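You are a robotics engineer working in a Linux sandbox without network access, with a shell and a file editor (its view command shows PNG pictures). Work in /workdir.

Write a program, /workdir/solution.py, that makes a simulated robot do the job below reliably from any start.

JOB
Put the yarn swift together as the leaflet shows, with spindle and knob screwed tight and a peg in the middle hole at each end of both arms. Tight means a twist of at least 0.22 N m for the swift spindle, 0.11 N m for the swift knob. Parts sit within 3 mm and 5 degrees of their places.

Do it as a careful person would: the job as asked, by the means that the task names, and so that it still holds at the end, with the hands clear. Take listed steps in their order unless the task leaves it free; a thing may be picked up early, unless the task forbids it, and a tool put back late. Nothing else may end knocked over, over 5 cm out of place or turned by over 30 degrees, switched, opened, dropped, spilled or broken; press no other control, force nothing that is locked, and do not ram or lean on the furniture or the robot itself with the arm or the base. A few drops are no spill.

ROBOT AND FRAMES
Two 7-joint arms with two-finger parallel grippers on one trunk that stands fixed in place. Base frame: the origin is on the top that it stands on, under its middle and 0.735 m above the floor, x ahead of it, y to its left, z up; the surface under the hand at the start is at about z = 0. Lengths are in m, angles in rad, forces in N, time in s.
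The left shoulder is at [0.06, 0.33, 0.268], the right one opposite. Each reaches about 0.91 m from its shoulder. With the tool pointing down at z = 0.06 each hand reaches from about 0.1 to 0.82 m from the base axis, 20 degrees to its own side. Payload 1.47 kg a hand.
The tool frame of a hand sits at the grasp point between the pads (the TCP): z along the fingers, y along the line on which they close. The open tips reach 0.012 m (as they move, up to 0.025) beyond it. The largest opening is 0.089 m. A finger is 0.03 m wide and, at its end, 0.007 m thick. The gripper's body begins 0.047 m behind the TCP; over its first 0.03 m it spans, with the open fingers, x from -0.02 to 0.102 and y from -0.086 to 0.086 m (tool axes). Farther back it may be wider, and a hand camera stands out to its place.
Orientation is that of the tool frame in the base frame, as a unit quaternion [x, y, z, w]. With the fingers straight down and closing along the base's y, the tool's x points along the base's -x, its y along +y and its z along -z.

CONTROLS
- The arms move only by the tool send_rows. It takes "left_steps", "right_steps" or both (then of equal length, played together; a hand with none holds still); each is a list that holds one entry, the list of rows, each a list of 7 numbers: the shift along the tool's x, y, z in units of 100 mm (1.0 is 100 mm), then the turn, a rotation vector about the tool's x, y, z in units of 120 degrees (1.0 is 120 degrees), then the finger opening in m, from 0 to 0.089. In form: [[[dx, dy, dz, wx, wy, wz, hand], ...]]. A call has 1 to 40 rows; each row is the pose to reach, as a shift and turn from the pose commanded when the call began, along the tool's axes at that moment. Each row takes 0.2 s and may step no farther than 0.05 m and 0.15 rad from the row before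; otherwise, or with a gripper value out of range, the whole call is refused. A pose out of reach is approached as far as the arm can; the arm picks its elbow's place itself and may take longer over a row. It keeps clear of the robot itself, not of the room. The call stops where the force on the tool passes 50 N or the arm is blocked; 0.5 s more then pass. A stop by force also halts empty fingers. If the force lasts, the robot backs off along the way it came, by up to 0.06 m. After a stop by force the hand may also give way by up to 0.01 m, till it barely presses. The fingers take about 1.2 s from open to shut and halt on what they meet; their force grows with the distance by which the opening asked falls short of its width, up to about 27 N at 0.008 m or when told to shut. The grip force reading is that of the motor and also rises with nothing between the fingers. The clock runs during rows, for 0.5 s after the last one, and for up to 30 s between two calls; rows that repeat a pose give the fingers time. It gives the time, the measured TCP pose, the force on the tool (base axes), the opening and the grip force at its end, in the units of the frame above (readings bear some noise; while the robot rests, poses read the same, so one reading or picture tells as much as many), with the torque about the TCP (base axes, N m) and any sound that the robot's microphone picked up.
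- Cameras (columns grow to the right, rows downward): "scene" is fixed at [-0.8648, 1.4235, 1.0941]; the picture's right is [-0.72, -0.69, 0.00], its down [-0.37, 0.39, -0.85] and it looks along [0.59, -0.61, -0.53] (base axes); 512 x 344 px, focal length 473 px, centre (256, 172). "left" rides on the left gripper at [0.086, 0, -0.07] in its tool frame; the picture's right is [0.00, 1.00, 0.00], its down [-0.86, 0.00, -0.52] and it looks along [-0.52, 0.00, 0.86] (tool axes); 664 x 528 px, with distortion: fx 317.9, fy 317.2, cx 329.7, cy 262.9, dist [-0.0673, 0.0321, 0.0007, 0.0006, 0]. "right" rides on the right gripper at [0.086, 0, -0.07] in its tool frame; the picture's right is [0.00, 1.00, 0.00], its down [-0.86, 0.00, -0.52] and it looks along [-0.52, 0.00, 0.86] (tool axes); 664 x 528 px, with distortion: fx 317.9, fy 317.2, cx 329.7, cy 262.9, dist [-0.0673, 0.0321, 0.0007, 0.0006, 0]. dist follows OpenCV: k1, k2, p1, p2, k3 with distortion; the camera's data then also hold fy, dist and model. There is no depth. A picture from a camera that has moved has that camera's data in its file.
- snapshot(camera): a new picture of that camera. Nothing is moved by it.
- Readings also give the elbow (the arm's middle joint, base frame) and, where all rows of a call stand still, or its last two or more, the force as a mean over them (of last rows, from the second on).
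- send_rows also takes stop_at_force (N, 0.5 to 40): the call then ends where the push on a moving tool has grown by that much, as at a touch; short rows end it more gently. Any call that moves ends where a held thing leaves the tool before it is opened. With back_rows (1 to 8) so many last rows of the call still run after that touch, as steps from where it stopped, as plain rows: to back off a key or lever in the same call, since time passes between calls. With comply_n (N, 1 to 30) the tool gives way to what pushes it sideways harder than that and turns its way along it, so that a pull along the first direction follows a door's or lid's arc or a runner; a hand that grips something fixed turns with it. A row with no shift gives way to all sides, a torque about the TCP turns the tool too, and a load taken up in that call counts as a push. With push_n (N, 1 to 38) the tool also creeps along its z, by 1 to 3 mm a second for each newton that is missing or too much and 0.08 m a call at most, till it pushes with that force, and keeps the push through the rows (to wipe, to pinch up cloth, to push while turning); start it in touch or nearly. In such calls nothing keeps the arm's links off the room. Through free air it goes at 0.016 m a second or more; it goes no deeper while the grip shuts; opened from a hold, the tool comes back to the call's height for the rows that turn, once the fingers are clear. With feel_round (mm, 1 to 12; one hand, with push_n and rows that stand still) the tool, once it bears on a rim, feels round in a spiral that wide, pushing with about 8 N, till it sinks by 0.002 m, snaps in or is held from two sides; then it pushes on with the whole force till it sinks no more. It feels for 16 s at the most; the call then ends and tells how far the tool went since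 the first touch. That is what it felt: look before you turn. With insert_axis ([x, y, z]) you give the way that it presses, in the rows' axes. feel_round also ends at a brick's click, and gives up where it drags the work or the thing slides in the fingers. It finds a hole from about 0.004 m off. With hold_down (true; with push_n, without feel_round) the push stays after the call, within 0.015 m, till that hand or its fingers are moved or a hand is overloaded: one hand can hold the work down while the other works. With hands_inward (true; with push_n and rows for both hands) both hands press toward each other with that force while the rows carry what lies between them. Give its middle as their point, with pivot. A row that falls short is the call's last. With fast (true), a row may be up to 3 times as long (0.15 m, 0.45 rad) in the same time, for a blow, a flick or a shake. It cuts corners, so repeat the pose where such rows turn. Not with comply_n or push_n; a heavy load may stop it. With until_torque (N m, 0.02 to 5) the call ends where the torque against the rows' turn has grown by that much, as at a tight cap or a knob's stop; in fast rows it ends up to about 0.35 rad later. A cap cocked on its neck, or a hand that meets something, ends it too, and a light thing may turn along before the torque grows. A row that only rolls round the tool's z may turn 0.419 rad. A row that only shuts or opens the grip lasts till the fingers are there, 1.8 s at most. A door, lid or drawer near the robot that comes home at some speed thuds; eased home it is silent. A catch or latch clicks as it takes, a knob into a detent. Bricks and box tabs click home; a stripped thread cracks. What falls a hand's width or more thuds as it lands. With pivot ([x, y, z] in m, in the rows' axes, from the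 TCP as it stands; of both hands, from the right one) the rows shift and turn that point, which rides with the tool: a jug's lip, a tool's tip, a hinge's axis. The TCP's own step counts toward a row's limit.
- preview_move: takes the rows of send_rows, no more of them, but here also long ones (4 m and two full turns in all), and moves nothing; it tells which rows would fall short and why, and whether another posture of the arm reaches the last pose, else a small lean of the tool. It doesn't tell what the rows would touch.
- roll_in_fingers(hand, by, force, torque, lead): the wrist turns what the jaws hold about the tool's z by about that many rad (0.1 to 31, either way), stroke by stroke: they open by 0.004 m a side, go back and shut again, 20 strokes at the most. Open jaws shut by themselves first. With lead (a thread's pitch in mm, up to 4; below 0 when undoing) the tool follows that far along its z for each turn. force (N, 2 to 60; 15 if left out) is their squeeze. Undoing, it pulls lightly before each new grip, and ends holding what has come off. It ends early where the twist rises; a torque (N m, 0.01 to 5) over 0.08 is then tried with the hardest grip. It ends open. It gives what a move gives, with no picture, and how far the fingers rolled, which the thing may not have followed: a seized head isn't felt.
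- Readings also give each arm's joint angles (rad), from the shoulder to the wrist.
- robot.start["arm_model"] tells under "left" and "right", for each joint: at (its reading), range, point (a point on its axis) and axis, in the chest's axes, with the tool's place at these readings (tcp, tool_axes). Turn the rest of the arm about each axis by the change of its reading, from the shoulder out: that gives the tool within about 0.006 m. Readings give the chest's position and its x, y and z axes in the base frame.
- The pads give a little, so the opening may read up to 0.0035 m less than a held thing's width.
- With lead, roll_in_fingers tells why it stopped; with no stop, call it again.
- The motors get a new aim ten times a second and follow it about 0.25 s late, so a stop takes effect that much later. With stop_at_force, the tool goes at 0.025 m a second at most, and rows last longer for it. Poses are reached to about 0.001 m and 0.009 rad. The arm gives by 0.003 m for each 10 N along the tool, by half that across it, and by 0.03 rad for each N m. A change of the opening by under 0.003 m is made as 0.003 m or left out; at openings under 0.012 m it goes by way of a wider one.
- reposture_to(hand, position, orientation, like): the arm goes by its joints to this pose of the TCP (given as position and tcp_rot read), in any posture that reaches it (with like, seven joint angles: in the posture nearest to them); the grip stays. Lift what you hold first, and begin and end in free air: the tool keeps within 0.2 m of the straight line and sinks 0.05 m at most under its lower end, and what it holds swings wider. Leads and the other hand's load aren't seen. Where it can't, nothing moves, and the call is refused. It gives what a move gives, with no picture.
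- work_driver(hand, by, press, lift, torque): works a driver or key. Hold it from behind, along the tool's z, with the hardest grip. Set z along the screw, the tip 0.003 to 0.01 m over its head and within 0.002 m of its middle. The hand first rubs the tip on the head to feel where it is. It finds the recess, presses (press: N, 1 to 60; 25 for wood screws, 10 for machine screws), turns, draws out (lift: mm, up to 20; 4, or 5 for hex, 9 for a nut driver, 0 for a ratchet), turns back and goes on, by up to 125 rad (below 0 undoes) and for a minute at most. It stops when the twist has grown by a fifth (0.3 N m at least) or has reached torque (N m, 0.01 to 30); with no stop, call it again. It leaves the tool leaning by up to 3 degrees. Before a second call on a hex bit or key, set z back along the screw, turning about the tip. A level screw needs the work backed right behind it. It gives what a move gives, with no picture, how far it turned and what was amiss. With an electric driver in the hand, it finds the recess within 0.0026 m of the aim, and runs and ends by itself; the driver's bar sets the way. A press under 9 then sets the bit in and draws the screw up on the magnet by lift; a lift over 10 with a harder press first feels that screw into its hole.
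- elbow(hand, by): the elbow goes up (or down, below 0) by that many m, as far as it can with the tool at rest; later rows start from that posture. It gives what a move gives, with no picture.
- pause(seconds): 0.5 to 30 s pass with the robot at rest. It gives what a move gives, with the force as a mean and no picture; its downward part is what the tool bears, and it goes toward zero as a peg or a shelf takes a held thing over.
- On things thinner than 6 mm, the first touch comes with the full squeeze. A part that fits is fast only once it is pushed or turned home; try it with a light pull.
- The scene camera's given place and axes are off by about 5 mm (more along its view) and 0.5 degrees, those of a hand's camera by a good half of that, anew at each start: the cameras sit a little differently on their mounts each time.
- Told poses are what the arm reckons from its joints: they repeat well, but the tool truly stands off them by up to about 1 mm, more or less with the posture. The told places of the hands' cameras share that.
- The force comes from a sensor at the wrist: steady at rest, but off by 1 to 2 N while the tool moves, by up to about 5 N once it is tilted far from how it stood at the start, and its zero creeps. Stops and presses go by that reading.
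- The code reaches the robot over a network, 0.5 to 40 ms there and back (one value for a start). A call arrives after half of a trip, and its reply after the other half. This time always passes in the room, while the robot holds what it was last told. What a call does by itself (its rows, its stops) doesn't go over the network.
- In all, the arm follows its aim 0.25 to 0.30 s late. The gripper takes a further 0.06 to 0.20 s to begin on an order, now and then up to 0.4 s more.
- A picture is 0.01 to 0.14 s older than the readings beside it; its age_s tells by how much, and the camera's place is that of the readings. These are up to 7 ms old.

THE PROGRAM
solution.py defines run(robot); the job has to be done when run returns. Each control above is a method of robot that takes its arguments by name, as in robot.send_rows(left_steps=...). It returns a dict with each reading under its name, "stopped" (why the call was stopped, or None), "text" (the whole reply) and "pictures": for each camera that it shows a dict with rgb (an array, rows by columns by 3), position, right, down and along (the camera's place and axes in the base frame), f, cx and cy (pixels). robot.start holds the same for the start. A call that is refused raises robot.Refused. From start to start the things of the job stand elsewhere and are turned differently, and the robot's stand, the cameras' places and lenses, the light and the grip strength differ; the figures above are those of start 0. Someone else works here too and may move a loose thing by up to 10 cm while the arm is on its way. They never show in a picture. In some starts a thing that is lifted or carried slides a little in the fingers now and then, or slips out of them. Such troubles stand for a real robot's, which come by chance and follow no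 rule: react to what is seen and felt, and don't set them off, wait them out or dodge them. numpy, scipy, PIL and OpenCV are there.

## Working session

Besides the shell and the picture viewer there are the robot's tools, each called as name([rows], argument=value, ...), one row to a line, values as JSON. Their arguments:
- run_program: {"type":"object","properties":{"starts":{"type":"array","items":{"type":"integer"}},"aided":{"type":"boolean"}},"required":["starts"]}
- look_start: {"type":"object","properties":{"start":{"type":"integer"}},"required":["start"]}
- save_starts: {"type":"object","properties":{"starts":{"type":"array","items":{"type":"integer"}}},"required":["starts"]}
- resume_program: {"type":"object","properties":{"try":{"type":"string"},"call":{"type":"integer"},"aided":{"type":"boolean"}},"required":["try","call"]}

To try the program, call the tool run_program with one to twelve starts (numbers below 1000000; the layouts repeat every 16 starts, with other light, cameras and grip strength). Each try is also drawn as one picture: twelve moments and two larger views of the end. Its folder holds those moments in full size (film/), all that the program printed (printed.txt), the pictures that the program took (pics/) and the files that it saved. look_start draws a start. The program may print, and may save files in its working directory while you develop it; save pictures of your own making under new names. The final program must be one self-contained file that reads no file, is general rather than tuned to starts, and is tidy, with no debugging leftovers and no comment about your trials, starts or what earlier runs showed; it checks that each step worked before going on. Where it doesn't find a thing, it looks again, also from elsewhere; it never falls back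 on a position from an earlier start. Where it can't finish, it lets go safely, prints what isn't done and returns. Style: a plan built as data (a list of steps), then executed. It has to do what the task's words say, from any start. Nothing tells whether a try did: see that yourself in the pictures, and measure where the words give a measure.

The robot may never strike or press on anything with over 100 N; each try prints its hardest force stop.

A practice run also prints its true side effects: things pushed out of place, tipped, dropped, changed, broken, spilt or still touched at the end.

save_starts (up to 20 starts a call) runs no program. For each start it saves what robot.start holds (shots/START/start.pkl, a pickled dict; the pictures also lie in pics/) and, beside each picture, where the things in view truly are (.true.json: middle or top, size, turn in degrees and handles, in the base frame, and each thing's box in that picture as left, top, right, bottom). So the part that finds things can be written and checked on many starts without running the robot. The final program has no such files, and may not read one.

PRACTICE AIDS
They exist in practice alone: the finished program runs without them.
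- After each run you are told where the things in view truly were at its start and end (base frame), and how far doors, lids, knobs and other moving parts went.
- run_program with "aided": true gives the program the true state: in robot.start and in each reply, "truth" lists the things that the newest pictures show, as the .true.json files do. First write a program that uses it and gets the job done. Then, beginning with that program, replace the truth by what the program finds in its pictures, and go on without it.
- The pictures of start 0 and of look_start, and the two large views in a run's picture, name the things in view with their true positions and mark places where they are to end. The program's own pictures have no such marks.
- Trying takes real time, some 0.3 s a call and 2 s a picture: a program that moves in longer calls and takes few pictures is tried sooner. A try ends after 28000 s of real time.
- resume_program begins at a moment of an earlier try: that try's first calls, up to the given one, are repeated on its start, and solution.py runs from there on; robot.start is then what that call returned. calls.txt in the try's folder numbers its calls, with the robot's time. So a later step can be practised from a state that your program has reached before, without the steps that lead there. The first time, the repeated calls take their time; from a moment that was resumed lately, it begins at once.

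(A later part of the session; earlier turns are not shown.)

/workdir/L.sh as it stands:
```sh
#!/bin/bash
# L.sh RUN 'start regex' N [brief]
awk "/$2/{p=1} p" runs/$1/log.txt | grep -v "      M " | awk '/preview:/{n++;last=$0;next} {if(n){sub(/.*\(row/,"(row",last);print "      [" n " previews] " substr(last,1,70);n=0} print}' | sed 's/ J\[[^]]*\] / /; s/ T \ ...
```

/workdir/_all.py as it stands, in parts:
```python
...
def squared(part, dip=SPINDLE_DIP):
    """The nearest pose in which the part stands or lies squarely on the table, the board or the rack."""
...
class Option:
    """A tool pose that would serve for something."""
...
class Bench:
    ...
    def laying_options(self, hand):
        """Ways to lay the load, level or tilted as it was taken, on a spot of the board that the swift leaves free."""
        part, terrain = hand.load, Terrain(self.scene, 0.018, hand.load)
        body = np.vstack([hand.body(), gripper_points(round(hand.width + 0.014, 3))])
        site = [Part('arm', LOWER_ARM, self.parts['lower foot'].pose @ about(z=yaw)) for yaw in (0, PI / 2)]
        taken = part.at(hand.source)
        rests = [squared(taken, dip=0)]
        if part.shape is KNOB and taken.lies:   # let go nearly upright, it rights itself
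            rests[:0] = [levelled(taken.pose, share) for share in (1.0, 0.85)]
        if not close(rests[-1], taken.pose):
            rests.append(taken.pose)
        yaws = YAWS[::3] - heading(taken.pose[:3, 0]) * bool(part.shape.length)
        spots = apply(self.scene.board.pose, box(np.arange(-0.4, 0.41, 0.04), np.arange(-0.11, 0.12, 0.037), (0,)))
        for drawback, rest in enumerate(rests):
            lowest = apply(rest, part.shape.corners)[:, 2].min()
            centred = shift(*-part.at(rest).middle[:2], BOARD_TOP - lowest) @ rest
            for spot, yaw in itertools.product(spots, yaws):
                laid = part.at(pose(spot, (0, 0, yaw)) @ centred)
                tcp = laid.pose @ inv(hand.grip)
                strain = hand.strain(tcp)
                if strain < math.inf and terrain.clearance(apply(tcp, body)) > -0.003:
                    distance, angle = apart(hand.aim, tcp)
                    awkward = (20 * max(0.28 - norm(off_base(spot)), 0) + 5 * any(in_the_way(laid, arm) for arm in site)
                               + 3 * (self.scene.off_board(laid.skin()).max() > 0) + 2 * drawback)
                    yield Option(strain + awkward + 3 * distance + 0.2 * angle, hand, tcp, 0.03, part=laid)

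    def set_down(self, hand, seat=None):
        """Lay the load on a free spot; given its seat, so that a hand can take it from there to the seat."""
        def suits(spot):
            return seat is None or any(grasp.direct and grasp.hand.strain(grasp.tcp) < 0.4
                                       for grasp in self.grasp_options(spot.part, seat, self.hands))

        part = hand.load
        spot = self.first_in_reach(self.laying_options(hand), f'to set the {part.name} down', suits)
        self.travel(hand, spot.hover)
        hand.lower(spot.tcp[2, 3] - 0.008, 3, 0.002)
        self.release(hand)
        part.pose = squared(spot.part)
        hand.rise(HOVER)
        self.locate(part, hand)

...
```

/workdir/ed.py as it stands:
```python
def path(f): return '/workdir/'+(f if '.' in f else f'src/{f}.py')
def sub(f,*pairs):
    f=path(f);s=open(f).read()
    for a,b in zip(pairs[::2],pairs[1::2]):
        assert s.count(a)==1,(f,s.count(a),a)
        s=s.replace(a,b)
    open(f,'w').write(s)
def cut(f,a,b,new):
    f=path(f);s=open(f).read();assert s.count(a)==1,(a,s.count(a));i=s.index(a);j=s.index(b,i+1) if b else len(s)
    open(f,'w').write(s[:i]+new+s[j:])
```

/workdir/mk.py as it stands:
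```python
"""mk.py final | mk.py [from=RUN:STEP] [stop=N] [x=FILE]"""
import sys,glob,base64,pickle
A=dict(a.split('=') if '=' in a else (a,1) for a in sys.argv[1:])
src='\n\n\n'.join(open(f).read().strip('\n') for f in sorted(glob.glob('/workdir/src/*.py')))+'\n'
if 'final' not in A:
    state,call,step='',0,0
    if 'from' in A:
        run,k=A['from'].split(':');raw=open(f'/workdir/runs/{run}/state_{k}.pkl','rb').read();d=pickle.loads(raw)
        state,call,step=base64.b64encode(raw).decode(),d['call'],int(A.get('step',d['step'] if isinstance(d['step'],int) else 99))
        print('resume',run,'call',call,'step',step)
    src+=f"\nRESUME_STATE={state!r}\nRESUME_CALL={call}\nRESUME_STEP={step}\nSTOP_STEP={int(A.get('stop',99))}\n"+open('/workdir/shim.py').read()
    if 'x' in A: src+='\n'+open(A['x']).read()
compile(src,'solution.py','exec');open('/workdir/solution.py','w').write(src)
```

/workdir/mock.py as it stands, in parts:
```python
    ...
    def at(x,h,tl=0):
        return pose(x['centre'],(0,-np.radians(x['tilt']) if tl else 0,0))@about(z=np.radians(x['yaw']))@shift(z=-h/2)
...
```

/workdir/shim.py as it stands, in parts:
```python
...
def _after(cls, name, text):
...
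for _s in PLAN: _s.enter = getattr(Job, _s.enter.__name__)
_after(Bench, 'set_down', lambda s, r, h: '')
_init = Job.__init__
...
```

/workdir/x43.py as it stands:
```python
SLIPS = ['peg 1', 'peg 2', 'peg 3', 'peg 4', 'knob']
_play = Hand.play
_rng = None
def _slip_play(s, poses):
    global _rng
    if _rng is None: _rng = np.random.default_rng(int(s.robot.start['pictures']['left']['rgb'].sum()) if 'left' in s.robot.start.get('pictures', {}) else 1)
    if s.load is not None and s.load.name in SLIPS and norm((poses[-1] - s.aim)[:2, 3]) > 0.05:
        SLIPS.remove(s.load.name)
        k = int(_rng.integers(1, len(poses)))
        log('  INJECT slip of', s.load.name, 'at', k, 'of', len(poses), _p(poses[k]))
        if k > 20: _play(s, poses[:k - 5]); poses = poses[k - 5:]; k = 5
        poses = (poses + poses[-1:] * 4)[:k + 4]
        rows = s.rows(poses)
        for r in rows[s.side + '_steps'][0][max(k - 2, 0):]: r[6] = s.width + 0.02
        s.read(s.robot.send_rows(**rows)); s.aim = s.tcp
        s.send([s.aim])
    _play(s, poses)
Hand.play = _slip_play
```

```bash
cd /workdir && cat o1.txt o2.txt; W=190 ./L.sh 043_start77 '=== STEP 15' 400 b | grep -v "shot \|sight_swift\|rock \|enter_peg\|=== STEP" | sed "s/ true \[/ T[/" | head -120
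```

```text
The swift is put together.
0 ufoot:L spindle:L/0.4 lring:L(4s) larm:L uarm:R uring:L knob:L peg 1:L peg 2:R [L gap 169] peg 3:L/0.3 peg 4:L [R gap 105] | 283 calls 686s cpu 19
put upper ring: no hand has a free way to set the upper ring down
The swift is put together.
1 ufoot:L spindle:L/0.4 lring:L/0.3 larm:L uarm:R uring:L*/0.3 uring:L knob:R peg 1:R peg 2:R [L gap 113] peg 3:R peg 4:R [L gap 145] | 303 calls 715s cpu 33
The swift is put together.
2 ufoot:R spindle:L/0.3 lring:L(4s) larm:L uarm:R uring:L knob:L peg 1:L peg 2:R [L gap 169] peg 3:L/0.3 peg 4:L [R gap 105] | 281 calls 679s cpu 20
put upper ring: no hand has a free way to set the upper ring down
The swift is put together.
3 ufoot:L spindle:L/0.4 lring:L/0.3 larm:L uarm:R uring:L*/0.7 uring:L(4s) knob:R peg 1:R peg 2:R [L gap 113] peg 3:R peg 4:R [L gap 145] | 306 calls 730s cpu 36
The swift is put together.
4 ufoot:L spindle:L/0.4 lring:L/0.3(4s) larm:L uarm:R uring:L/0.3 knob:L peg 1:L peg 2:R [L gap 134] peg 3:R peg 4:R [L gap 134] | 287 calls 687s cpu 19
The swift is put together.
5 ufoot:L spindle:L/0.4 lring:L(4s) larm:L uarm:R uring:L/0.3 knob:R peg 1:R peg 2:R [L gap 113] peg 3:R peg 4:R [L gap 145] | 286 calls 671s cpu 18
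The swift is put together.
6 ufoot:L spindle:L/0.4 lring:L(4s) larm:L uarm:R uring:L/0.3 knob:R peg 1:L peg 2:R [L gap 134] peg 3:R peg 4:R [L gap 134] | 292 calls 701s cpu 20
The swift is put together.
7 ufoot:L spindle:L/0.4 lring:L/0.3(4s) larm:L uarm:L uring:L/0.3 knob:L*/0.2 knob:L peg 1:L peg 2:R [L gap 120] peg 3:R peg 4:R [L gap 105] | 298 calls 720s cpu 26
put upper ring: no hand has a free way to set the upper ring down
The swift is put together.
12 ufoot:L spindle:L/0.4 lring:L/0.3(3s) larm:L uarm:R uring:L*/0.3 uring:L(3s) knob:R*/0.3 knob:R peg 1:R peg 2:R [L gap 105] peg 3:R peg 4:R [L gap 138] | 309 calls 731s cpu 39
The swift is put together.
13 ufoot:L spindle:L/0.4 lring:L/0.3(4s) larm:L uarm:R uring:L/0.3 knob:L*/0.2 knob:R peg 1:R peg 2:R [L gap 113] peg 3:R peg 4:R [L gap 104] | 303 calls 721s cpu 28
=== put peg 1
    first_in_reach to the peg 1: R [0.24, -0.31, 0.1, -3.14, 0.0, 0.0] c0.56 0.038  0.0s
    locate ('peg 1', 'q1.00', '(290.9 -404.0 27.0 y-1.0 t0.0)', 'err [-0.1  0.  -0.5] T[0.291, -0.404, 0.062] y-90 t0') 0.2s
    first_in_reach to the peg 1: R [0.24, -0.31, 0.1, -3.14, 0.0, 0.0] c0.06 0.038  0.0s
    close_on ('peg 1', 'sh0.96', '(290.7 -403.9 26.3 y-1.0 t0.1)', 'err [-0.3  0.1 -1.2] T[0.291, -0.404, 0.062] y-90 t0', 'grip', '(-0.5 0.0 76.7 y-16.8 t179.9)') 0.1s
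    first_in_reach to the place of the peg 1: R [0.53, 1.12, 0.16, -4.29, -0.0, -0.0] c0.07   0.0s
  INJECT slip of peg 1 at 11 of 24 (425.1 -203.3 197.5 y-10.6 t180.0)
  !! the peg 1 slipped out of the right hand
=== put peg 1
    search ('peg 1', ('q0.99', '(417.1 -251.5 27.0 y0.5 t0.0)', 'err [1.1 0.5 1.5] T[0.416, -0.252, 0.06] y-85 t1')) 0.2s
    first_in_reach to the peg 1: R [0.37, 0.21, 0.1, -3.14, 0.0, 0.0] c0.50 0.038  0.0s
    locate ('peg 1', 'q0.95', '(417.7 -251.8 27.0 y-0.9 t0.0)', 'err [1.7 0.2 1.5] T[0.416, -0.252, 0.06] y-85 t1') 0.2s
    first_in_reach to the peg 1: R [0.37, 0.22, 0.1, -3.14, 0.0, 0.0] c0.03 0.038  0.0s
    close_on ('peg 1', 'sh0.77', '(417.1 -252.6 27.2 y-0.8 t0.3)', 'err [1.  0.5 1.7] T[0.416, -0.253, 0.06] y-85 t1', 'grip', '(-1.1 0.0 75.2 y13.1 t180.0)') 0.1s
    first_in_reach to the place of the peg 1: R [0.53, 1.12, 0.16, -4.29, -0.0, -0.0] c0.07   0.0s
    sight_load ('sh0.85 q0.85', 'grip', '(-1.5 3.5 75.3 y13.1 t177.2)', 'err [2.  0.6 0.5] T[0.288, 0.144, 0.16] y-99 t3') 0.1s
    sight_load ('sh0.86 q0.86', 'grip', '(-2.2 3.4 75.3 y13.1 t177.5)', 'err [ 1.4 -0.3  0.5] T[0.289, 0.146, 0.135] y-100 t1') 0.1s
    steer_in (True, 'over floor -1.0', 'free', array([ 0.3, -0.3,  0.2])) 1.4s
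    in_place ('peg 1', True, 'sh1.00', 'd0.4', '(291.7 145.5 81.4 y-90.1 t0.9)', 'err [ 1.3 -0.6  0.9] T[0.291, 0.146, 0.115] y-100 t0') 0.1s
=== put peg 2
    first_in_reach to the peg 2: R [0.24, 0.3, 0.1, -3.14, 0.0, 0.0] c0.57 0.038  0.0s
    locate ('peg 2', 'q0.99', '(291.1 -259.5 27.0 y-2.6 t0.0)', 'err [ 1.1  0.4 -0.5] T[0.29, -0.26, 0.062] y-90 t0') 0.1s
    first_in_reach to the peg 2: R [0.24, 0.3, 0.1, -3.14, 0.0, 0.0] c0.09 0.038  0.0s
    close_on ('peg 2', 'sh0.97', '(290.5 -259.8 26.4 y-2.2 t0.1)', 'err [ 0.5  0.2 -1.1] T[0.29, -0.26, 0.062] y-90 t0', 'grip', '(0.4 -0.0 76.7 y19.2 t179.9)') 0.1s
    first_in_reach to the place of the peg 2: R [0.3, 0.68, 0.16, -3.75, -0.0, -0.0] c0.07   0.0s
  INJECT slip of peg 2 at 4 of 7 (305.0 -179.6 200.1 y8.4 t179.9)
  !! the peg 2 slipped out of the right hand
    in_place ('peg 1', True, 'sh1.00', 'd0.1', '(290.9 146.0 81.4 y-90.1 t0.4)', 'err [ 0.1 -0.1  0.9] T[0.291, 0.146, 0.115] y-100 t0') 0.1s
=== put peg 2
    search ('peg 2', ('q1.00', '(348.2 -251.2 18.9 y-87.4 t90.0)', 'err [ 0.6  0.3 -0.1] T[0.382, -0.25, 0.019] y-87 t90')) 18.1s
    first_in_reach to the peg 2: R [0.35, 0.23, 0.03, -3.33, 0.0, 0.0] c6.19 0.038 INDIRECT 0.0s
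    locate ('peg 2', 'q1.00', '(347.4 -251.7 18.9 y-86.9 t90.0)', 'err [-0.2 -0.1 -0.1] T[0.382, -0.25, 0.019] y-87 t90') 0.1s
    first_in_reach to the peg 2: R [0.35, 0.23, 0.03, -3.33, 0.0, 0.0] c5.71 0.038 INDIRECT 0.0s
    close_on ('peg 2', 'sh0.93', '(346.9 -251.8 19.0 y-85.6 t89.9)', 'err [-0.7 -0.2  0. ] T[0.382, -0.25, 0.019] y-87 t90', 'grip', '(-53.9 -0.0 16.0 y91.7 t89.9)') 0.1s
    first_in_reach to set the peg 2 down: R [0.35, 0.23, 0.03, -4.89, -0.0, -0.0] c0.44  INDIRECT 0.5s
    locate ('peg 2', 'q1.00', '(399.2 -196.8 18.9 y3.0 t90.0)', 'err [ 0.2  0.8 -0.1] T[0.401, -0.232, 0.019] y-177 t90') 0.2s
    set_down TypeError('<lambda>() takes 3 positional arguments but 4 were given') 0.7s
    first_in_reach to the peg 2: R [0.35, 0.2, 0.04, -1.71, 0.94, -0.13] c1.49 0.038  0.0s
    locate ('peg 2', 'q0.99', '(399.7 -198.2 18.9 y3.3 t90.0)', 'err [ 0.8 -0.7 -0.1] T[0.401, -0.232, 0.019] y-177 t90') 0.2s
    first_in_reach to the peg 2: R [0.35, 0.19, 0.04, -1.7, 0.94, -0.13] c1.01 0.038  0.0s
    close_on ('peg 2', 'sh0.99', '(399.5 -198.1 18.6 y0.8 t90.0)', 'err [-0.5 -0.6 -0.3] T[0.402, -0.232, 0.019] y-177 t90', 'grip', '(22.7 0.0 63.0 y178.8 t144.6)') 0.1s
    first_in_reach to the place of the peg 2: R [0.26, 0.27, 0.09, -3.43, 0.18, 0.59] c0.17   0.0s
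    sight_load ('sh0.96 q0.96', 'grip', '(21.8 -0.0 64.7 y178.9 t145.7)', 'err [ 0.3 -0.5  0.2] T[0.289, -0.259, 0.106] y82 t1') 0.1s
    first_in_reach to the peg 2: R [0.24, 0.3, 0.1, -3.14, 0.0, 0.0] c0.57 0.038  0.0s
    locate ('peg 2', 'q0.99', '(291.6 -260.2 27.0 y-92.4 t0.0)', 'err [ 0.6 -0.2 -0.5] T[0.291, -0.26, 0.062] y82 t0') 0.1s
    first_in_reach to the peg 2: R [0.24, 0.29, 0.1, -3.14, 0.0, 0.0] c0.08 0.038  0.0s
    close_on ('peg 2', 'sh0.99', '(291.0 -260.4 26.4 y-92.0 t0.1)', 'err [ 0.1 -0.4 -1.1] T[0.291, -0.26, 0.062] y82 t0', 'grip', '(-0.5 -0.0 76.9 y109.0 t179.7)') 0.1s
    first_in_reach to the place of the peg 2: R [0.3, 0.68, 0.16, -3.76, -0.0, -0.0] c0.07   0.0s
    first_in_reach to hold the peg 1: L [0.3, -0.67, 0.16, -3.14, 0.0, 0.0] c0.50 0.038  0.0s
    close_on ('peg 1', 'sh0.72', '(290.7 145.7 81.3 y-90.1 t0.1)', 'err [-0.3 -0.3  0.8] T[0.291, 0.146, 0.115] y-100 t1', 'grip', '(-0.1 0.0 76.2 y52.1 t179.9)') 0.1s
    hold_peg ('left', array([-0.4,  0.2, -0.3])) 1.3s
    sight_load ('sh0.92 q0.92', 'grip', '(-0.5 -0.6 76.8 y109.0 t179.0)', 'err [ 0.1 -0.5 -0.8] T[0.29, -0.143, 0.163] y69 t0') 0.2s
    feel_in (True, 'over floor -1.6', 'free', array([ 0.3, -0.8,  0.4])) 0.0s
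    in_place ('peg 2', True, 'sh1.00', 'd0.3', '(291.0 -143.9 81.4 y-90.0 t0.7)', 'err [0.4 0.  0.9] T[0.291, -0.144, 0.115] y69 t0') 0.1s
=== put peg 3
    first_in_reach to the peg 3: R [0.23, -0.11, 0.1, -3.14, 0.0, 0.0] c0.66 0.038  0.1s
    locate ('peg 3', 'q1.00', '(291.2 -355.8 27.0 y-0.5 t0.0)', 'err [ 0.2  0.2 -0.5] T[0.291, -0.356, 0.062] y-90 t0') 0.2s
    first_in_reach to the peg 3: R [0.23, -0.11, 0.1, -3.14, 0.0, 0.0] c0.16 0.038  0.0s
    close_on ('peg 3', 'sh0.97', '(290.6 -355.6 26.5 y-0.5 t0.1)', 'err [-0.4  0.3 -1. ] T[0.291, -0.356, 0.062] y-90 t0', 'grip', '(-0.5 -0.0 75.9 y-5.8 t179.9)') 0.1s
    first_in_reach to the place of the peg 3: R [0.34, 1.32, 0.16, -2.99, -0.0, 0.0] c0.21   0.0s
  INJECT slip of peg 3 at 13 of 17 (213.7 -18.0 199.8 y71.2 t179.9)
  !! the peg 3 slipped out of the right hand
    in_place ('peg 1', True, 'sh0.95', 'd0.2', '(290.8 146.1 81.4 y-90.0 t0.7)', 'err [-0.1  0.7  0.9] T[0.291, 0.145, 0.115] y-100 t0') 0.1s
    in_place ('peg 2', True, 'sh0.92', 'd0.6', '(291.3 -144.5 81.3 y-89.9 t0.4)', 'err [ 0.4 -0.5  0.8] T[0.291, -0.144, 0.115] y69 t0') 0.1s
=== put peg 3
    search ('peg 3', None) 10.0s
    search ('peg 3', ('q0.63', '(258.2 -50.0 26.7 y0.5 t15.7)', 'err [ 29.7 -25.9 -28.1] T[0.237, -0.028, 0.088] y-107 t87')) 28.2s
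    search ('peg 3', None) 30.3s
    first_in_reach to the peg 3: R [0.23, 0.1, 0.1, -3.14, 0.0, 0.0] c0.66 0.038  0.0s
    locate ('peg 3', 'q1.00', '(291.4 -307.6 27.0 y0.2 t0.0)', 'err [ 0.4  0.4 -0.5] T[0.291, -0.308, 0.062] y-90 t0') 0.2s
    first_in_reach to the peg 3: R [0.23, 0.1, 0.1, -3.14, 0.0, 0.0] c0.18 0.038  0.0s
    close_on ('peg 3', 'sh0.99', '(290.8 -307.6 26.6 y0.2 t0.1)', 'err [-0.1  0.3 -0.9] T[0.291, -0.308, 0.062] y-90 t0', 'grip', '(-0.6 -0.0 77.1 y5.3 t179.8)') 0.1s
    first_in_reach to the place of the peg 3: R [0.34, 1.32, 0.16, -2.8, 0.0, -0.0] c0.21   0.0s
    sight_load ('sh0.90 q0.90', 'grip', '(-0.9 0.1 77.0 y5.3 t179.7)', 'err [ 0.5 -0.3 -0.4] T[0.145, 0.001, 0.163] y0 t1') 0.2s
    sight_load ('sh0.80 q0.80', 'grip', '(-0.7 -0.1 76.9 y5.3 t178.1)', 'err [ 0.4 -0.9 -0.1] T[0.146, 0.001, 0.136] y0 t0') 0.2s
    steer_in (True, 'over floor -2.1', 'free', array([ 0.7, -0.1,  0.2])) 1.7s
    in_place ('peg 3', True, 'sh0.62', 'd1.6', '(144.5 3.8 81.4 y-1.1 t2.3)', 'err [0.1 2.6 7.9] T[0.143, 0.001, 0.108] y-1 t3') 0.1s
=== put peg 4
  ! first_in_reach no hand has a free way to the peg 4
  !! no hand has a free way to the peg 4
    in_place ('peg 1', True, 'sh0.96', 'd0.2', '(290.7 145.9 81.4 y-89.9 t0.6)', 'err [-0.4  0.6  0.9] T[0.291, 0.145, 0.115] y-100 t0') 0.1s
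    in_place ('peg 2', True, 'sh0.97', 'd0.3', '(291.3 -144.2 81.4 y-89.9 t0.2)', 'err [ 0.3 -0.3  0.9] T[0.291, -0.144, 0.115] y69 t0') 0.1s
    in_place ('peg 3', True, 'sh0.76', 'd2.9', '(143.8 0.8 81.4 y0.9 t1.8)', 'err [-0.2  0.3  7.9] T[0.143, 0.001, 0.108] y-1 t3') 0.1s
=== put peg 4
    search ('peg 4', ('q0.75', '(107.2 -36.4 27.3 y-0.5 t11.2)', 'err [-32.3 -31.7 -46.8] T[0.143, 0.001, 0.108] y-1 t3')) 18.0s
  !! the right hand has no clear way
    in_place ('peg 1', True, 'sh0.98', 'd0.4', '(290.6 146.1 81.4 y-89.9 t0.8)', 'err [-0.3  0.6  0.9] T[0.291, 0.145, 0.115] y-100 t0') 0.1s
    in_place ('peg 2', True, 'sh0.96', 'd0.6', '(291.0 -144.2 81.4 y-89.8 t0.4)', 'err [ 0.2 -0.3  0.9] T[0.291, -0.144, 0.115] y69 t0') 0.1s
    in_place ('peg 3', True, 'sh0.76', 'd3.0', '(143.6 1.2 81.4 y0.8 t1.7)', 'err [-0.3  0.4  7.9] T[0.143, 0.001, 0.108] y-1 t3') 0.1s
=== put peg 4
  ! first_in_reach no hand has a free way to the peg 4
  !! no hand has a free way to the peg 4
    in_place ('peg 1', True, 'sh0.96', 'd0.5', '(290.4 146.2 81.4 y-90.0 t0.8)', 'err [-0.6  0.7  0.9] T[0.291, 0.145, 0.115] y-100 t0') 0.1s
    in_place ('peg 2', True, 'sh0.98', 'd0.6', '(291.1 -144.4 81.4 y-89.9 t0.5)', 'err [ 0.4 -0.5  0.9] T[0.291, -0.144, 0.115] y69 t0') 0.1s
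    in_place ('peg 3', True, 'sh0.78', 'd3.1', '(143.6 1.1 81.4 y0.9 t1.4)', 'err [-0.2  0.3  7.9] T[0.143, 0.001, 0.108] y-1 t3') 0.1s
=== put peg 4
  !! the right hand has no clear way
    in_place ('peg 1', True, 'sh0.96', 'd0.5', '(290.6 145.5 81.4 y-90.0 t0.3)', 'err [-0.3  0.4  0.9] T[0.291, 0.145, 0.115] y-100 t0') 0.1s
    in_place ('peg 2', True, 'sh0.98', 'd0.4', '(291.1 -144.0 81.4 y-89.9 t0.4)', 'err [ 0.3 -0.   0.9] T[0.291, -0.144, 0.115] y69 t0') 0.1s
    in_place ('peg 3', True, 'sh0.74', 'd3.2', '(143.6 1.1 81.4 y0.9 t1.7)', 'err [-0.4  0.2  7.9] T[0.143, 0.001, 0.108] y-1 t3') 0.1s
=== put peg 4
    search ('peg 4', ('q0.78', '(229.7 -28.0 28.7 y3.1 t23.6)', 'err [  5.4  -5.6 -25.7] T[0.237, -0.028, 0.086] y-122 t89')) 30.2s
  ! first_in_reach no hand has a free way to the peg 4
  !! no hand has a free way to the peg 4
    in_place ('peg 1', True, 'sh1.00', 'd0.3', '(290.8 146.0 81.4 y-89.9 t0.5)', 'err [-0.2  0.7  0.9] T[0.291, 0.145, 0.115] y-100 t0') 0.1s
    in_place ('peg 2', True, 'sh0.98', 'd0.4', '(291.2 -144.4 81.4 y-89.9 t0.1)', 'err [ 0.3 -0.4  0.9] T[0.291, -0.144, 0.115] y69 t0') 0.1s
    in_place ('peg 3', True, 'sh0.74', 'd2.9', '(143.9 1.0 81.4 y0.9 t1.9)', 'err [-0.2  0.3  7.9] T[0.143, 0.001, 0.108] y-1 t3') 0.1s
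=== put peg 4
    search ('peg 4', ('q0.75', '(123.6 -41.1 27.1 y-0.1 t9.6)', 'err [-18.5 -36.4 -46.9] T[0.143, 0.001, 0.108] y-1 t3')) 18.9s
  !! the right hand has no clear way
```

View /workdir/runs/043_start77/film.png

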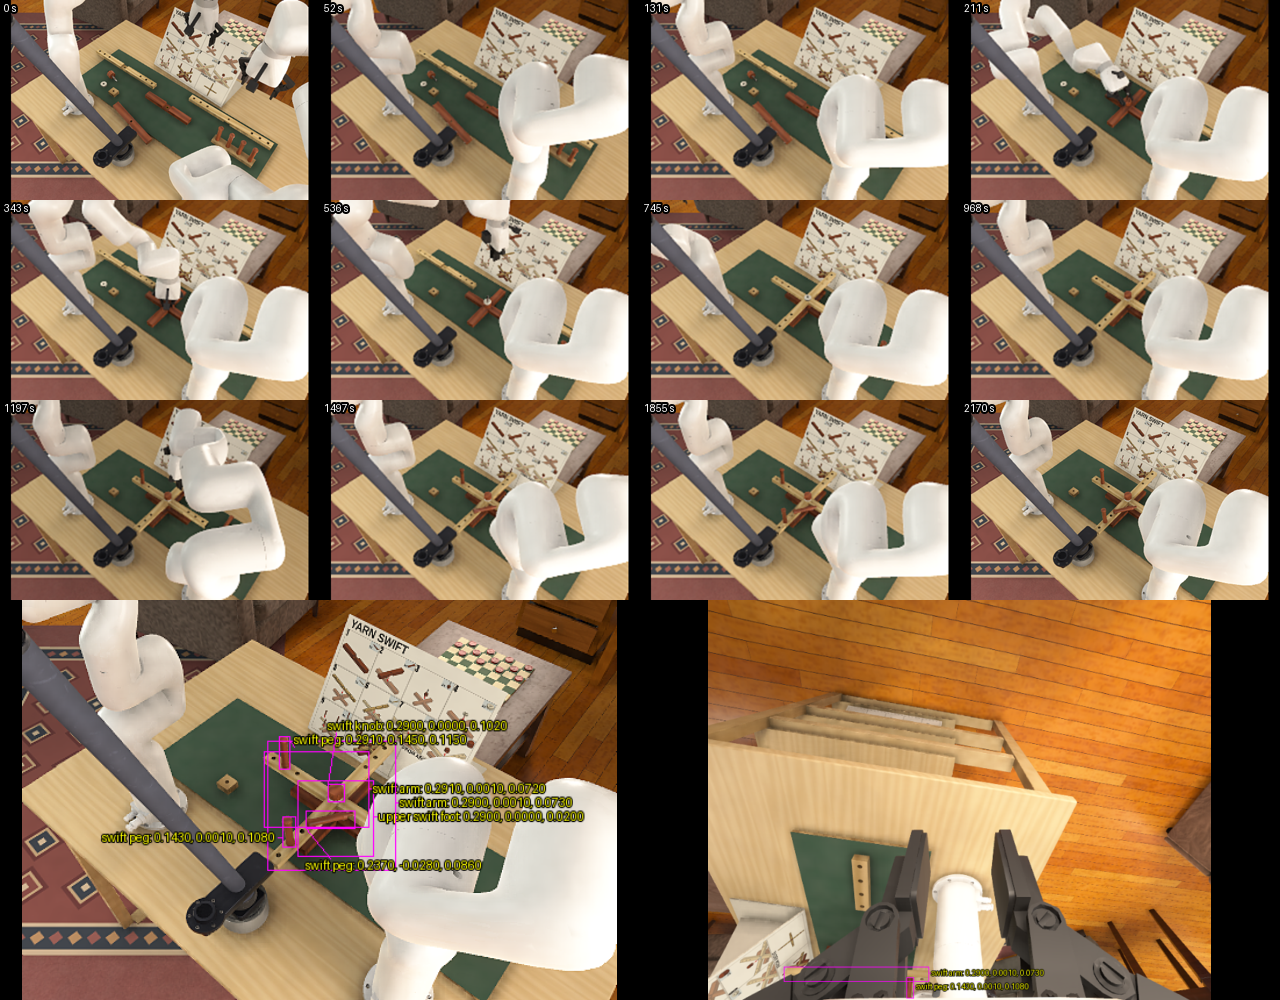

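```bash
cd /workdir && python - <<'E'
from ed import *
sub('e_work',"""                    yield Option(strain + awkward + 3 * distance + 0.2 * angle, hand, tcp, 0.03, part=laid)
""","""                    cost = strain + awkward + 3 * distance + 0.2 * angle
                    yield Option(cost, hand, tcp, 0.03, part=part.at(squared(laid)))
""","""        part.pose = squared(spot.part)
""","""        part.pose = spot.part.pose
""")
sub('shim.py',"_after(Bench, 'set_down', lambda s, r, h: '')","_after(Bench, 'set_down', lambda s, r, *a: '')")
E
python mock.py 1 12; python mk.py x=x43.py; cp -r src src_044
```

```text
The swift is put together.
1 ufoot:L spindle:L/0.4 lring:L/0.3(4s) larm:L uarm:R uring:L*/0.3 uring:L(3s) knob:R peg 1:R peg 2:R [L gap 113] peg 3:R peg 4:R [L gap 145] | 297 calls 693s cpu 25
The swift is put together.
12 ufoot:L spindle:L/0.4 lring:L/0.3(4s) larm:L uarm:R uring:L*/0.3 uring:L(3s) knob:R*/0.3 knob:R peg 1:R peg 2:R [L gap 105] peg 3:R peg 4:R [L gap 138] | 302 calls 707s cpu 31
```

run_program(starts=[86,87,88,89,90,91,92,93], aided=true)

```text
start 86: the program ran to its end; ended at 782 s after 1257 calls; force stops 0; side effects: none; picture: runs/044_start86/film.png
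truly, at the start (base frame, m): upper swift foot middle [0.298, 0.448, 0.02], turned -2.0 degrees; bearing ring middle [0.156, 0.381, 0.004], turned -168.0 degrees; bearing ring middle [0.246, 0.382, 0.013], turned -127.0 degrees; swift arm middle [0.455, 0.295, 0.018], turned -90.0 degrees; swift arm middle [0.455, -0.195, 0.018], turned -90.0 degrees; swift peg middle [0.34, -0.21, 0.062], turned -90.0 degrees; swift peg middle [0.34, -0.258, 0.062], turned -90.0 degrees; swift peg middle [0.34, -0.306, 0.062], turned -90.0 degrees; swift peg middle [0.34, -0.354, 0.062], turned -90.0 degrees; swift spindle middle [0.253, 0.245, 0.026], turned -29.0 degrees; swift knob middle [0.227, -0.245, 0.021], turned -35.0 degrees; yarn swift leaflet middle [0.612, 0.032, 0.133], turned -89.0 degrees; lower swift foot middle [0.34, 0.05, 0.02], turned -90.0 degrees; green work board middle [0.34, 0.05, 0.014], turned -90.0 degrees
truly, at the end (base frame, m): upper swift foot middle [0.344, 0.052, 0.02], turned -180.0 degrees; bearing ring middle [0.344, 0.052, 0.085], turned -168.0 degrees; swift arm middle [0.344, 0.051, 0.072], turned -90.0 degrees; swift arm middle [0.344, 0.051, 0.072], turned 180.0 degrees; swift peg middle [0.34, -0.21, 0.062], turned -90.0 degrees; swift peg middle [0.34, -0.258, 0.062], turned -90.0 degrees; swift peg middle [0.341, -0.306, 0.062], turned -90.0 degrees; swift peg middle [0.341, -0.354, 0.062], turned -90.0 degrees; swift spindle middle [0.344, 0.052, 0.057], turned 117.0 degrees; swift knob middle [0.227, -0.245, 0.021], turned -35.0 degrees; green work board middle [0.34, 0.05, 0.014], turned -90.0 degrees; lower swift foot middle [0.344, 0.052, 0.02], turned -90.0 degrees
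put knob: no hand has a free way to the place of the knob
put knob: no hand has a free way to set the knob down
put knob: no hand has a free way to set the knob down
put knob: no hand has a free way to set the knob down
put knob: no hand has a free way to set the knob down
put knob: no hand has a free way to set the knob down
no hand has a free way to set the knob down
the left hand was held up on its way
Not done: put knob, screw knob, centre knob, tighten knob, square arms, put peg 1, put peg 2, put peg 3, put peg 4, square arms, inspect
calls 1257 shots 51 sim 782 cpu 106

start 87: the program ran to its end; ended at 964 s after 453 calls; force stops 0; side effects: none; picture: runs/044_start87/film.png
truly, at the start (base frame, m): upper swift foot middle [0.322, 0.454, 0.019], turned -99.0 degrees; bearing ring middle [0.159, 0.334, 0.013], turned 66.0 degrees; swift arm middle [0.405, 0.295, 0.018], turned -90.0 degrees; swift arm middle [0.405, -0.195, 0.018], turned -90.0 degrees; swift peg middle [0.29, -0.21, 0.062], turned -90.0 degrees; swift peg middle [0.29, -0.258, 0.062], turned -90.0 degrees; swift peg middle [0.29, -0.306, 0.062], turned -90.0 degrees; swift peg middle [0.29, -0.354, 0.062], turned -90.0 degrees; swift spindle middle [0.187, 0.142, 0.026], turned -40.0 degrees; swift knob middle [0.195, -0.25, 0.021], turned -90.0 degrees; lower swift foot middle [0.29, 0.05, 0.02], turned -90.0 degrees; yarn swift leaflet middle [0.56, 0.05, 0.133], turned -90.0 degrees; green work board middle [0.29, 0.05, 0.014], turned -90.0 degrees
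truly, at the end (base frame, m): upper swift foot middle [0.291, 0.05, 0.02], turned -178.0 degrees; bearing ring middle [0.292, 0.05, 0.085], turned 69.0 degrees; swift arm middle [0.292, 0.05, 0.072], turned -88.0 degrees; swift arm middle [0.292, 0.05, 0.072], turned 2.0 degrees; swift peg middle [0.29, -0.21, 0.062], turned -90.0 degrees; swift peg middle [0.29, -0.258, 0.062], turned -90.0 degrees; swift peg middle [0.29, -0.306, 0.062], turned -90.0 degrees; swift peg middle [0.29, -0.354, 0.062], turned -90.0 degrees; swift spindle middle [0.291, 0.05, 0.057], turned 14.0 degrees; swift knob middle [0.276, -0.167, 0.025], turned -133.0 degrees
put upper foot: the upper foot slipped out of the left hand
put upper arm: the upper arm slipped out of the left hand
put knob: the knob slipped out of the right hand
put knob: no hand has a free way to the knob
put knob: no hand has a free way to the knob
put knob: no hand has a free way to the knob
put knob: no hand has a free way to the knob
put knob: no hand has a free way to the knob
Not done: put knob, screw knob, centre knob, tighten knob, square arms, put peg 1, put peg 2, put peg 3, put peg 4, square arms, inspect
calls 453 shots 97 sim 964 cpu 67

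start 88: the program ran to its end; ended at 1264 s after 578 calls; force stops 0; side effects: none; picture: runs/044_start88/film.png
truly, at the start (base frame, m): upper swift foot middle [0.358, 0.443, 0.02], turned 113.0 degrees; bearing ring middle [0.226, 0.554, 0.013], turned -36.0 degrees; swift arm middle [0.455, 0.345, 0.018], turned -90.0 degrees; swift arm middle [0.455, -0.145, 0.018], turned -90.0 degrees; swift peg middle [0.34, -0.16, 0.062], turned -90.0 degrees; swift peg middle [0.34, -0.208, 0.062], turned -90.0 degrees; swift peg middle [0.34, -0.256, 0.062], turned -90.0 degrees; swift peg middle [0.34, -0.304, 0.062], turned -90.0 degrees; swift spindle middle [0.268, 0.196, 0.026], turned -7.0 degrees; swift knob middle [0.245, -0.2, 0.021], turned -90.0 degrees; lower swift foot middle [0.34, 0.1, 0.02], turned -90.0 degrees; green work board middle [0.34, 0.1, 0.014], turned -90.0 degrees; yarn swift leaflet middle [0.609, 0.207, 0.133], turned -91.0 degrees
truly, at the end (base frame, m): upper swift foot middle [0.341, 0.101, 0.02], turned -178.0 degrees; bearing ring middle [0.341, 0.102, 0.085], turned -42.0 degrees; swift arm middle [0.341, 0.101, 0.072], turned -88.0 degrees; swift arm middle [0.341, 0.101, 0.072], turned 2.0 degrees; swift peg middle [0.34, -0.16, 0.062], turned -90.0 degrees; swift peg middle [0.34, -0.208, 0.062], turned -90.0 degrees; swift peg middle [0.34, -0.256, 0.062], turned -90.0 degrees; swift peg middle [0.34, -0.304, 0.062], turned -90.0 degrees; swift spindle middle [0.341, 0.101, 0.057], turned 155.0 degrees; swift knob middle [0.344, 0.007, 0.093], turned 13.0 degrees
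put knob: the knob slipped out of the left hand
put knob: no hand has a free way to the knob
put knob: no hand has a free way to the knob
put knob: no hand has a free way to the knob
put knob: no hand has a free way to the knob
put knob: no hand has a free way to the knob
Not done: put knob, screw knob, centre knob, tighten knob, square arms, put peg 1, put peg 2, put peg 3, put peg 4, square arms, inspect
calls 578 shots 160 sim 1264 cpu 95

start 89: the program ran to its end; ended at 3259 s after 1337 calls; force stops 0; side effects: none; picture: runs/044_start89/film.png
truly, at the start (base frame, m): upper swift foot middle [0.303, 0.525, 0.019], turned -63.0 degrees; bearing ring middle [0.112, 0.441, 0.004], turned 94.0 degrees; bearing ring middle [0.187, 0.552, 0.012], turned 65.0 degrees; swift arm middle [0.455, 0.345, 0.018], turned -90.0 degrees; swift arm middle [0.455, -0.145, 0.018], turned -90.0 degrees; swift peg middle [0.34, -0.16, 0.062], turned -90.0 degrees; swift peg middle [0.34, -0.208, 0.062], turned -90.0 degrees; swift peg middle [0.34, -0.256, 0.062], turned -90.0 degrees; swift peg middle [0.34, -0.304, 0.062], turned -90.0 degrees; swift spindle middle [0.21, 0.281, 0.026], turned 82.0 degrees; lower swift foot middle [0.34, 0.1, 0.02], turned -90.0 degrees; green work board middle [0.34, 0.1, 0.014], turned -90.0 degrees; yarn swift leaflet middle [0.623, 0.064, 0.133], turned -90.0 degrees
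truly, at the end (base frame, m): upper swift foot middle [0.34, 0.101, 0.02], turned 179.0 degrees; bearing ring middle [0.34, 0.101, 0.085], turned 83.0 degrees; swift arm middle [0.34, 0.101, 0.072], turned -91.0 degrees; swift arm middle [0.34, 0.101, 0.072], turned -1.0 degrees; swift peg middle [0.344, 0.245, 0.115], turned -65.0 degrees; swift peg middle [0.196, 0.103, 0.115], turned -30.0 degrees; swift peg middle [0.337, -0.045, 0.115], turned -136.0 degrees; swift peg middle [0.485, 0.099, 0.115], turned -54.0 degrees; swift spindle middle [0.34, 0.101, 0.057], turned 168.0 degrees; swift knob middle [0.34, 0.101, 0.102], turned -163.0 degrees
put knob: the knob slipped out of the right hand
put peg 1: the peg 1 slipped out of the left hand
put peg 2: the peg 2 slipped out of the right hand
put peg 3: the peg 3 slipped out of the right hand
put peg 4: no grasp on the peg 4 holds good at a close look
put peg 4: no grasp on the peg 4 holds good at a close look
put peg 4: the peg 4 slipped out of the right hand
The swift is put together.
calls 1337 shots 367 sim 3259 cpu 870

start 90: the program ran to its end; ended at 1232 s after 597 calls; force stops 0; side effects: none; picture: runs/044_start90/film.png
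truly, at the start (base frame, m): upper swift foot middle [0.251, 0.202, 0.02], turned 90.0 degrees; bearing ring middle [0.21, 0.528, 0.013], turned 50.0 degrees; bearing ring middle [0.181, 0.453, 0.009], turned -74.0 degrees; swift arm middle [0.455, 0.395, 0.018], turned -90.0 degrees; swift arm middle [0.455, -0.095, 0.018], turned -90.0 degrees; swift peg middle [0.34, -0.11, 0.062], turned -90.0 degrees; swift peg middle [0.34, -0.158, 0.062], turned -90.0 degrees; swift peg middle [0.34, -0.206, 0.062], turned -90.0 degrees; swift peg middle [0.34, -0.254, 0.062], turned -90.0 degrees; swift spindle middle [0.304, 0.42, 0.026], turned -45.0 degrees; swift knob middle [0.275, -0.147, 0.021], turned -113.0 degrees; lower swift foot middle [0.34, 0.15, 0.02], turned -90.0 degrees; green work board middle [0.34, 0.15, 0.014], turned -90.0 degrees; yarn swift leaflet middle [0.614, 0.145, 0.133], turned -91.0 degrees
truly, at the end (base frame, m): upper swift foot middle [0.345, 0.151, 0.02], turned 0.0 degrees; bearing ring middle [0.346, 0.152, 0.085], turned -77.0 degrees; swift arm middle [0.345, 0.151, 0.072], turned -90.0 degrees; swift arm middle [0.346, 0.151, 0.072], turned 0.0 degrees; swift peg middle [0.34, -0.11, 0.062], turned -90.0 degrees; swift peg middle [0.34, -0.254, 0.062], turned -90.0 degrees; swift spindle middle [0.345, 0.151, 0.057], turned 149.0 degrees; swift knob middle [0.352, 0.066, 0.093], turned 59.0 degrees
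put knob: the knob slipped out of the left hand
put knob: no hand has a free way to the knob
put knob: no hand has a free way to the knob
put knob: no hand has a free way to the knob
put knob: no hand has a free way to the knob
put knob: no hand has a free way to the knob
Not done: put knob, screw knob, centre knob, tighten knob, square arms, put peg 1, put peg 2, put peg 3, put peg 4, square arms, inspect
calls 597 shots 163 sim 1232 cpu 118

start 91: the program ran to its end; ended at 1064 s after 506 calls; force stops 0; side effects: none; picture: runs/044_start91/film.png
truly, at the start (base frame, m): upper swift foot middle [0.348, 0.569, 0.019], turned 103.0 degrees; bearing ring middle [0.122, 0.528, 0.004], turned 133.0 degrees; bearing ring middle [0.181, 0.505, 0.01], turned -74.0 degrees; swift arm middle [0.455, 0.395, 0.018], turned -90.0 degrees; swift arm middle [0.455, -0.095, 0.018], turned -90.0 degrees; swift peg middle [0.34, -0.11, 0.062], turned -90.0 degrees; swift peg middle [0.34, -0.158, 0.062], turned -90.0 degrees; swift peg middle [0.34, -0.206, 0.062], turned -90.0 degrees; swift peg middle [0.34, -0.254, 0.062], turned -90.0 degrees; swift spindle middle [0.288, 0.228, 0.026], turned -4.0 degrees; swift knob middle [0.245, -0.15, 0.021], turned -90.0 degrees; lower swift foot middle [0.34, 0.15, 0.02], turned -90.0 degrees; green work board middle [0.34, 0.15, 0.014], turned -90.0 degrees; yarn swift leaflet middle [0.605, 0.133, 0.133], turned -90.0 degrees
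truly, at the end (base frame, m): upper swift foot middle [0.341, 0.149, 0.02], turned 1.0 degrees; bearing ring middle [0.341, 0.149, 0.085], turned -77.0 degrees; swift arm middle [0.342, 0.149, 0.072], turned -89.0 degrees; swift arm middle [0.341, 0.149, 0.072], turned 1.0 degrees; swift peg middle [0.34, -0.11, 0.062], turned -90.0 degrees; swift peg middle [0.34, -0.158, 0.062], turned -90.0 degrees; swift peg middle [0.34, -0.206, 0.062], turned -90.0 degrees; swift peg middle [0.34, -0.254, 0.062], turned -90.0 degrees; swift knob middle [0.353, 0.06, 0.093], turned 35.0 degrees
put knob: the knob is not between the fingers
put knob: the knob slipped out of the left hand
put knob: no hand has a free way to the knob
put knob: no hand has a free way to the knob
put knob: no hand has a free way to the knob
put knob: no hand has a free way to the knob
Not done: put knob, screw knob, centre knob, tighten knob, square arms, put peg 1, put peg 2, put peg 3, put peg 4, square arms, inspect
calls 506 shots 144 sim 1064 cpu 105

start 92: the program ran to its end; ended at 726 s after 331 calls; force stops 0; side effects: none; picture: runs/044_start92/film.png
truly, at the start (base frame, m): upper swift foot middle [0.214, -0.04, 0.019], turned 130.0 degrees; bearing ring middle [0.175, 0.173, 0.008], turned -121.0 degrees; bearing ring middle [0.127, 0.239, 0.004], turned -175.0 degrees; swift arm middle [0.43, 0.209, 0.018], turned 98.0 degrees; swift arm middle [0.455, -0.395, 0.018], turned -90.0 degrees; swift peg middle [0.34, -0.41, 0.062], turned -90.0 degrees; swift peg middle [0.34, -0.458, 0.062], turned -90.0 degrees; swift peg middle [0.34, -0.506, 0.062], turned -90.0 degrees; swift peg middle [0.34, -0.554, 0.062], turned -90.0 degrees; swift spindle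 middle [0.293, 0.193, 0.026], turned 8.0 degrees; swift knob middle [0.18, -0.432, 0.017], turned -91.0 degrees; lower swift foot middle [0.34, -0.15, 0.02], turned -90.0 degrees; green work board middle [0.34, -0.15, 0.014], turned -90.0 degrees; yarn swift leaflet middle [0.614, -0.172, 0.133], turned -89.0 degrees
truly, at the end (base frame, m): upper swift foot middle [0.341, -0.148, 0.02], turned 180.0 degrees; bearing ring middle [0.341, -0.149, 0.085], turned -105.0 degrees; swift arm middle [0.34, -0.148, 0.072], turned 90.0 degrees; swift arm middle [0.34, -0.148, 0.072], turned 0.0 degrees; swift peg middle [0.34, -0.41, 0.062], turned -90.0 degrees; swift peg middle [0.34, -0.458, 0.062], turned -90.0 degrees; swift peg middle [0.34, -0.506, 0.062], turned -90.0 degrees; swift peg middle [0.34, -0.554, 0.062], turned -90.0 degrees; swift spindle middle [0.341, -0.149, 0.057], turned 42.0 degrees; swift knob middle [0.306, -0.514, 0.025], turned -133.0 degrees
put knob: the knob slipped out of the right hand
put knob: no hand has a free way to the knob
put knob: no hand has a free way to the knob
put knob: no hand has a free way to the knob
put knob: no hand has a free way to the knob
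put knob: no hand has a free way to the knob
Not done: put knob, screw knob, centre knob, tighten knob, square arms, put peg 1, put peg 2, put peg 3, put peg 4, square arms, inspect
calls 331 shots 80 sim 726 cpu 54

start 93: the program ran to its end; ended at 2273 s after 1046 calls; force stops 0; side effects: none; picture: runs/044_start93/film.png
truly, at the start (base frame, m): upper swift foot middle [0.132, 0.069, 0.017], turned -100.0 degrees; bearing ring middle [0.208, 0.328, 0.013], turned 88.0 degrees; swift arm middle [0.351, 0.326, 0.018], turned -90.0 degrees; swift arm middle [0.405, -0.245, 0.018], turned -90.0 degrees; swift peg middle [0.29, -0.26, 0.062], turned -90.0 degrees; swift peg middle [0.29, -0.308, 0.062], turned -90.0 degrees; swift peg middle [0.29, -0.356, 0.062], turned -90.0 degrees; swift peg middle [0.29, -0.404, 0.062], turned -90.0 degrees; swift spindle middle [0.264, 0.323, 0.026], turned -95.0 degrees; swift knob middle [0.195, -0.3, 0.021], turned -90.0 degrees; yarn swift leaflet middle [0.562, 0.025, 0.133], turned -93.0 degrees; lower swift foot middle [0.29, 0.0, 0.02], turned -90.0 degrees; green work board middle [0.29, 0.0, 0.014], turned -90.0 degrees
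truly, at the end (base frame, m): upper swift foot middle [0.289, 0.001, 0.02], turned 0.0 degrees; swift arm middle [0.289, 0.001, 0.072], turned -90.0 degrees; swift arm middle [0.289, 0.001, 0.072], turned -180.0 degrees; swift peg middle [0.289, -0.144, 0.115], turned -103.0 degrees; swift peg middle [0.144, 0.001, 0.115], turned -13.0 degrees; swift peg middle [0.434, 0.001, 0.115], turned -126.0 degrees; swift peg middle [0.289, 0.146, 0.115], turned -90.0 degrees; swift knob middle [0.289, 0.001, 0.102], turned 30.0 degrees
put knob: the knob slipped out of the right hand
put peg 1: the peg 1 slipped out of the right hand
put peg 2: the peg 2 slipped out of the right hand
put peg 3: the peg 3 slipped out of the right hand
put peg 4: the peg 4 slipped out of the right hand
put peg 4: no hand has a free way to the place of the peg 4
put peg 4: no hand has a free way to the place of the peg 4
put peg 4: no hand has a free way to the place of the peg 4
The swift is put together.
calls 1046 shots 226 sim 2273 cpu 320
```

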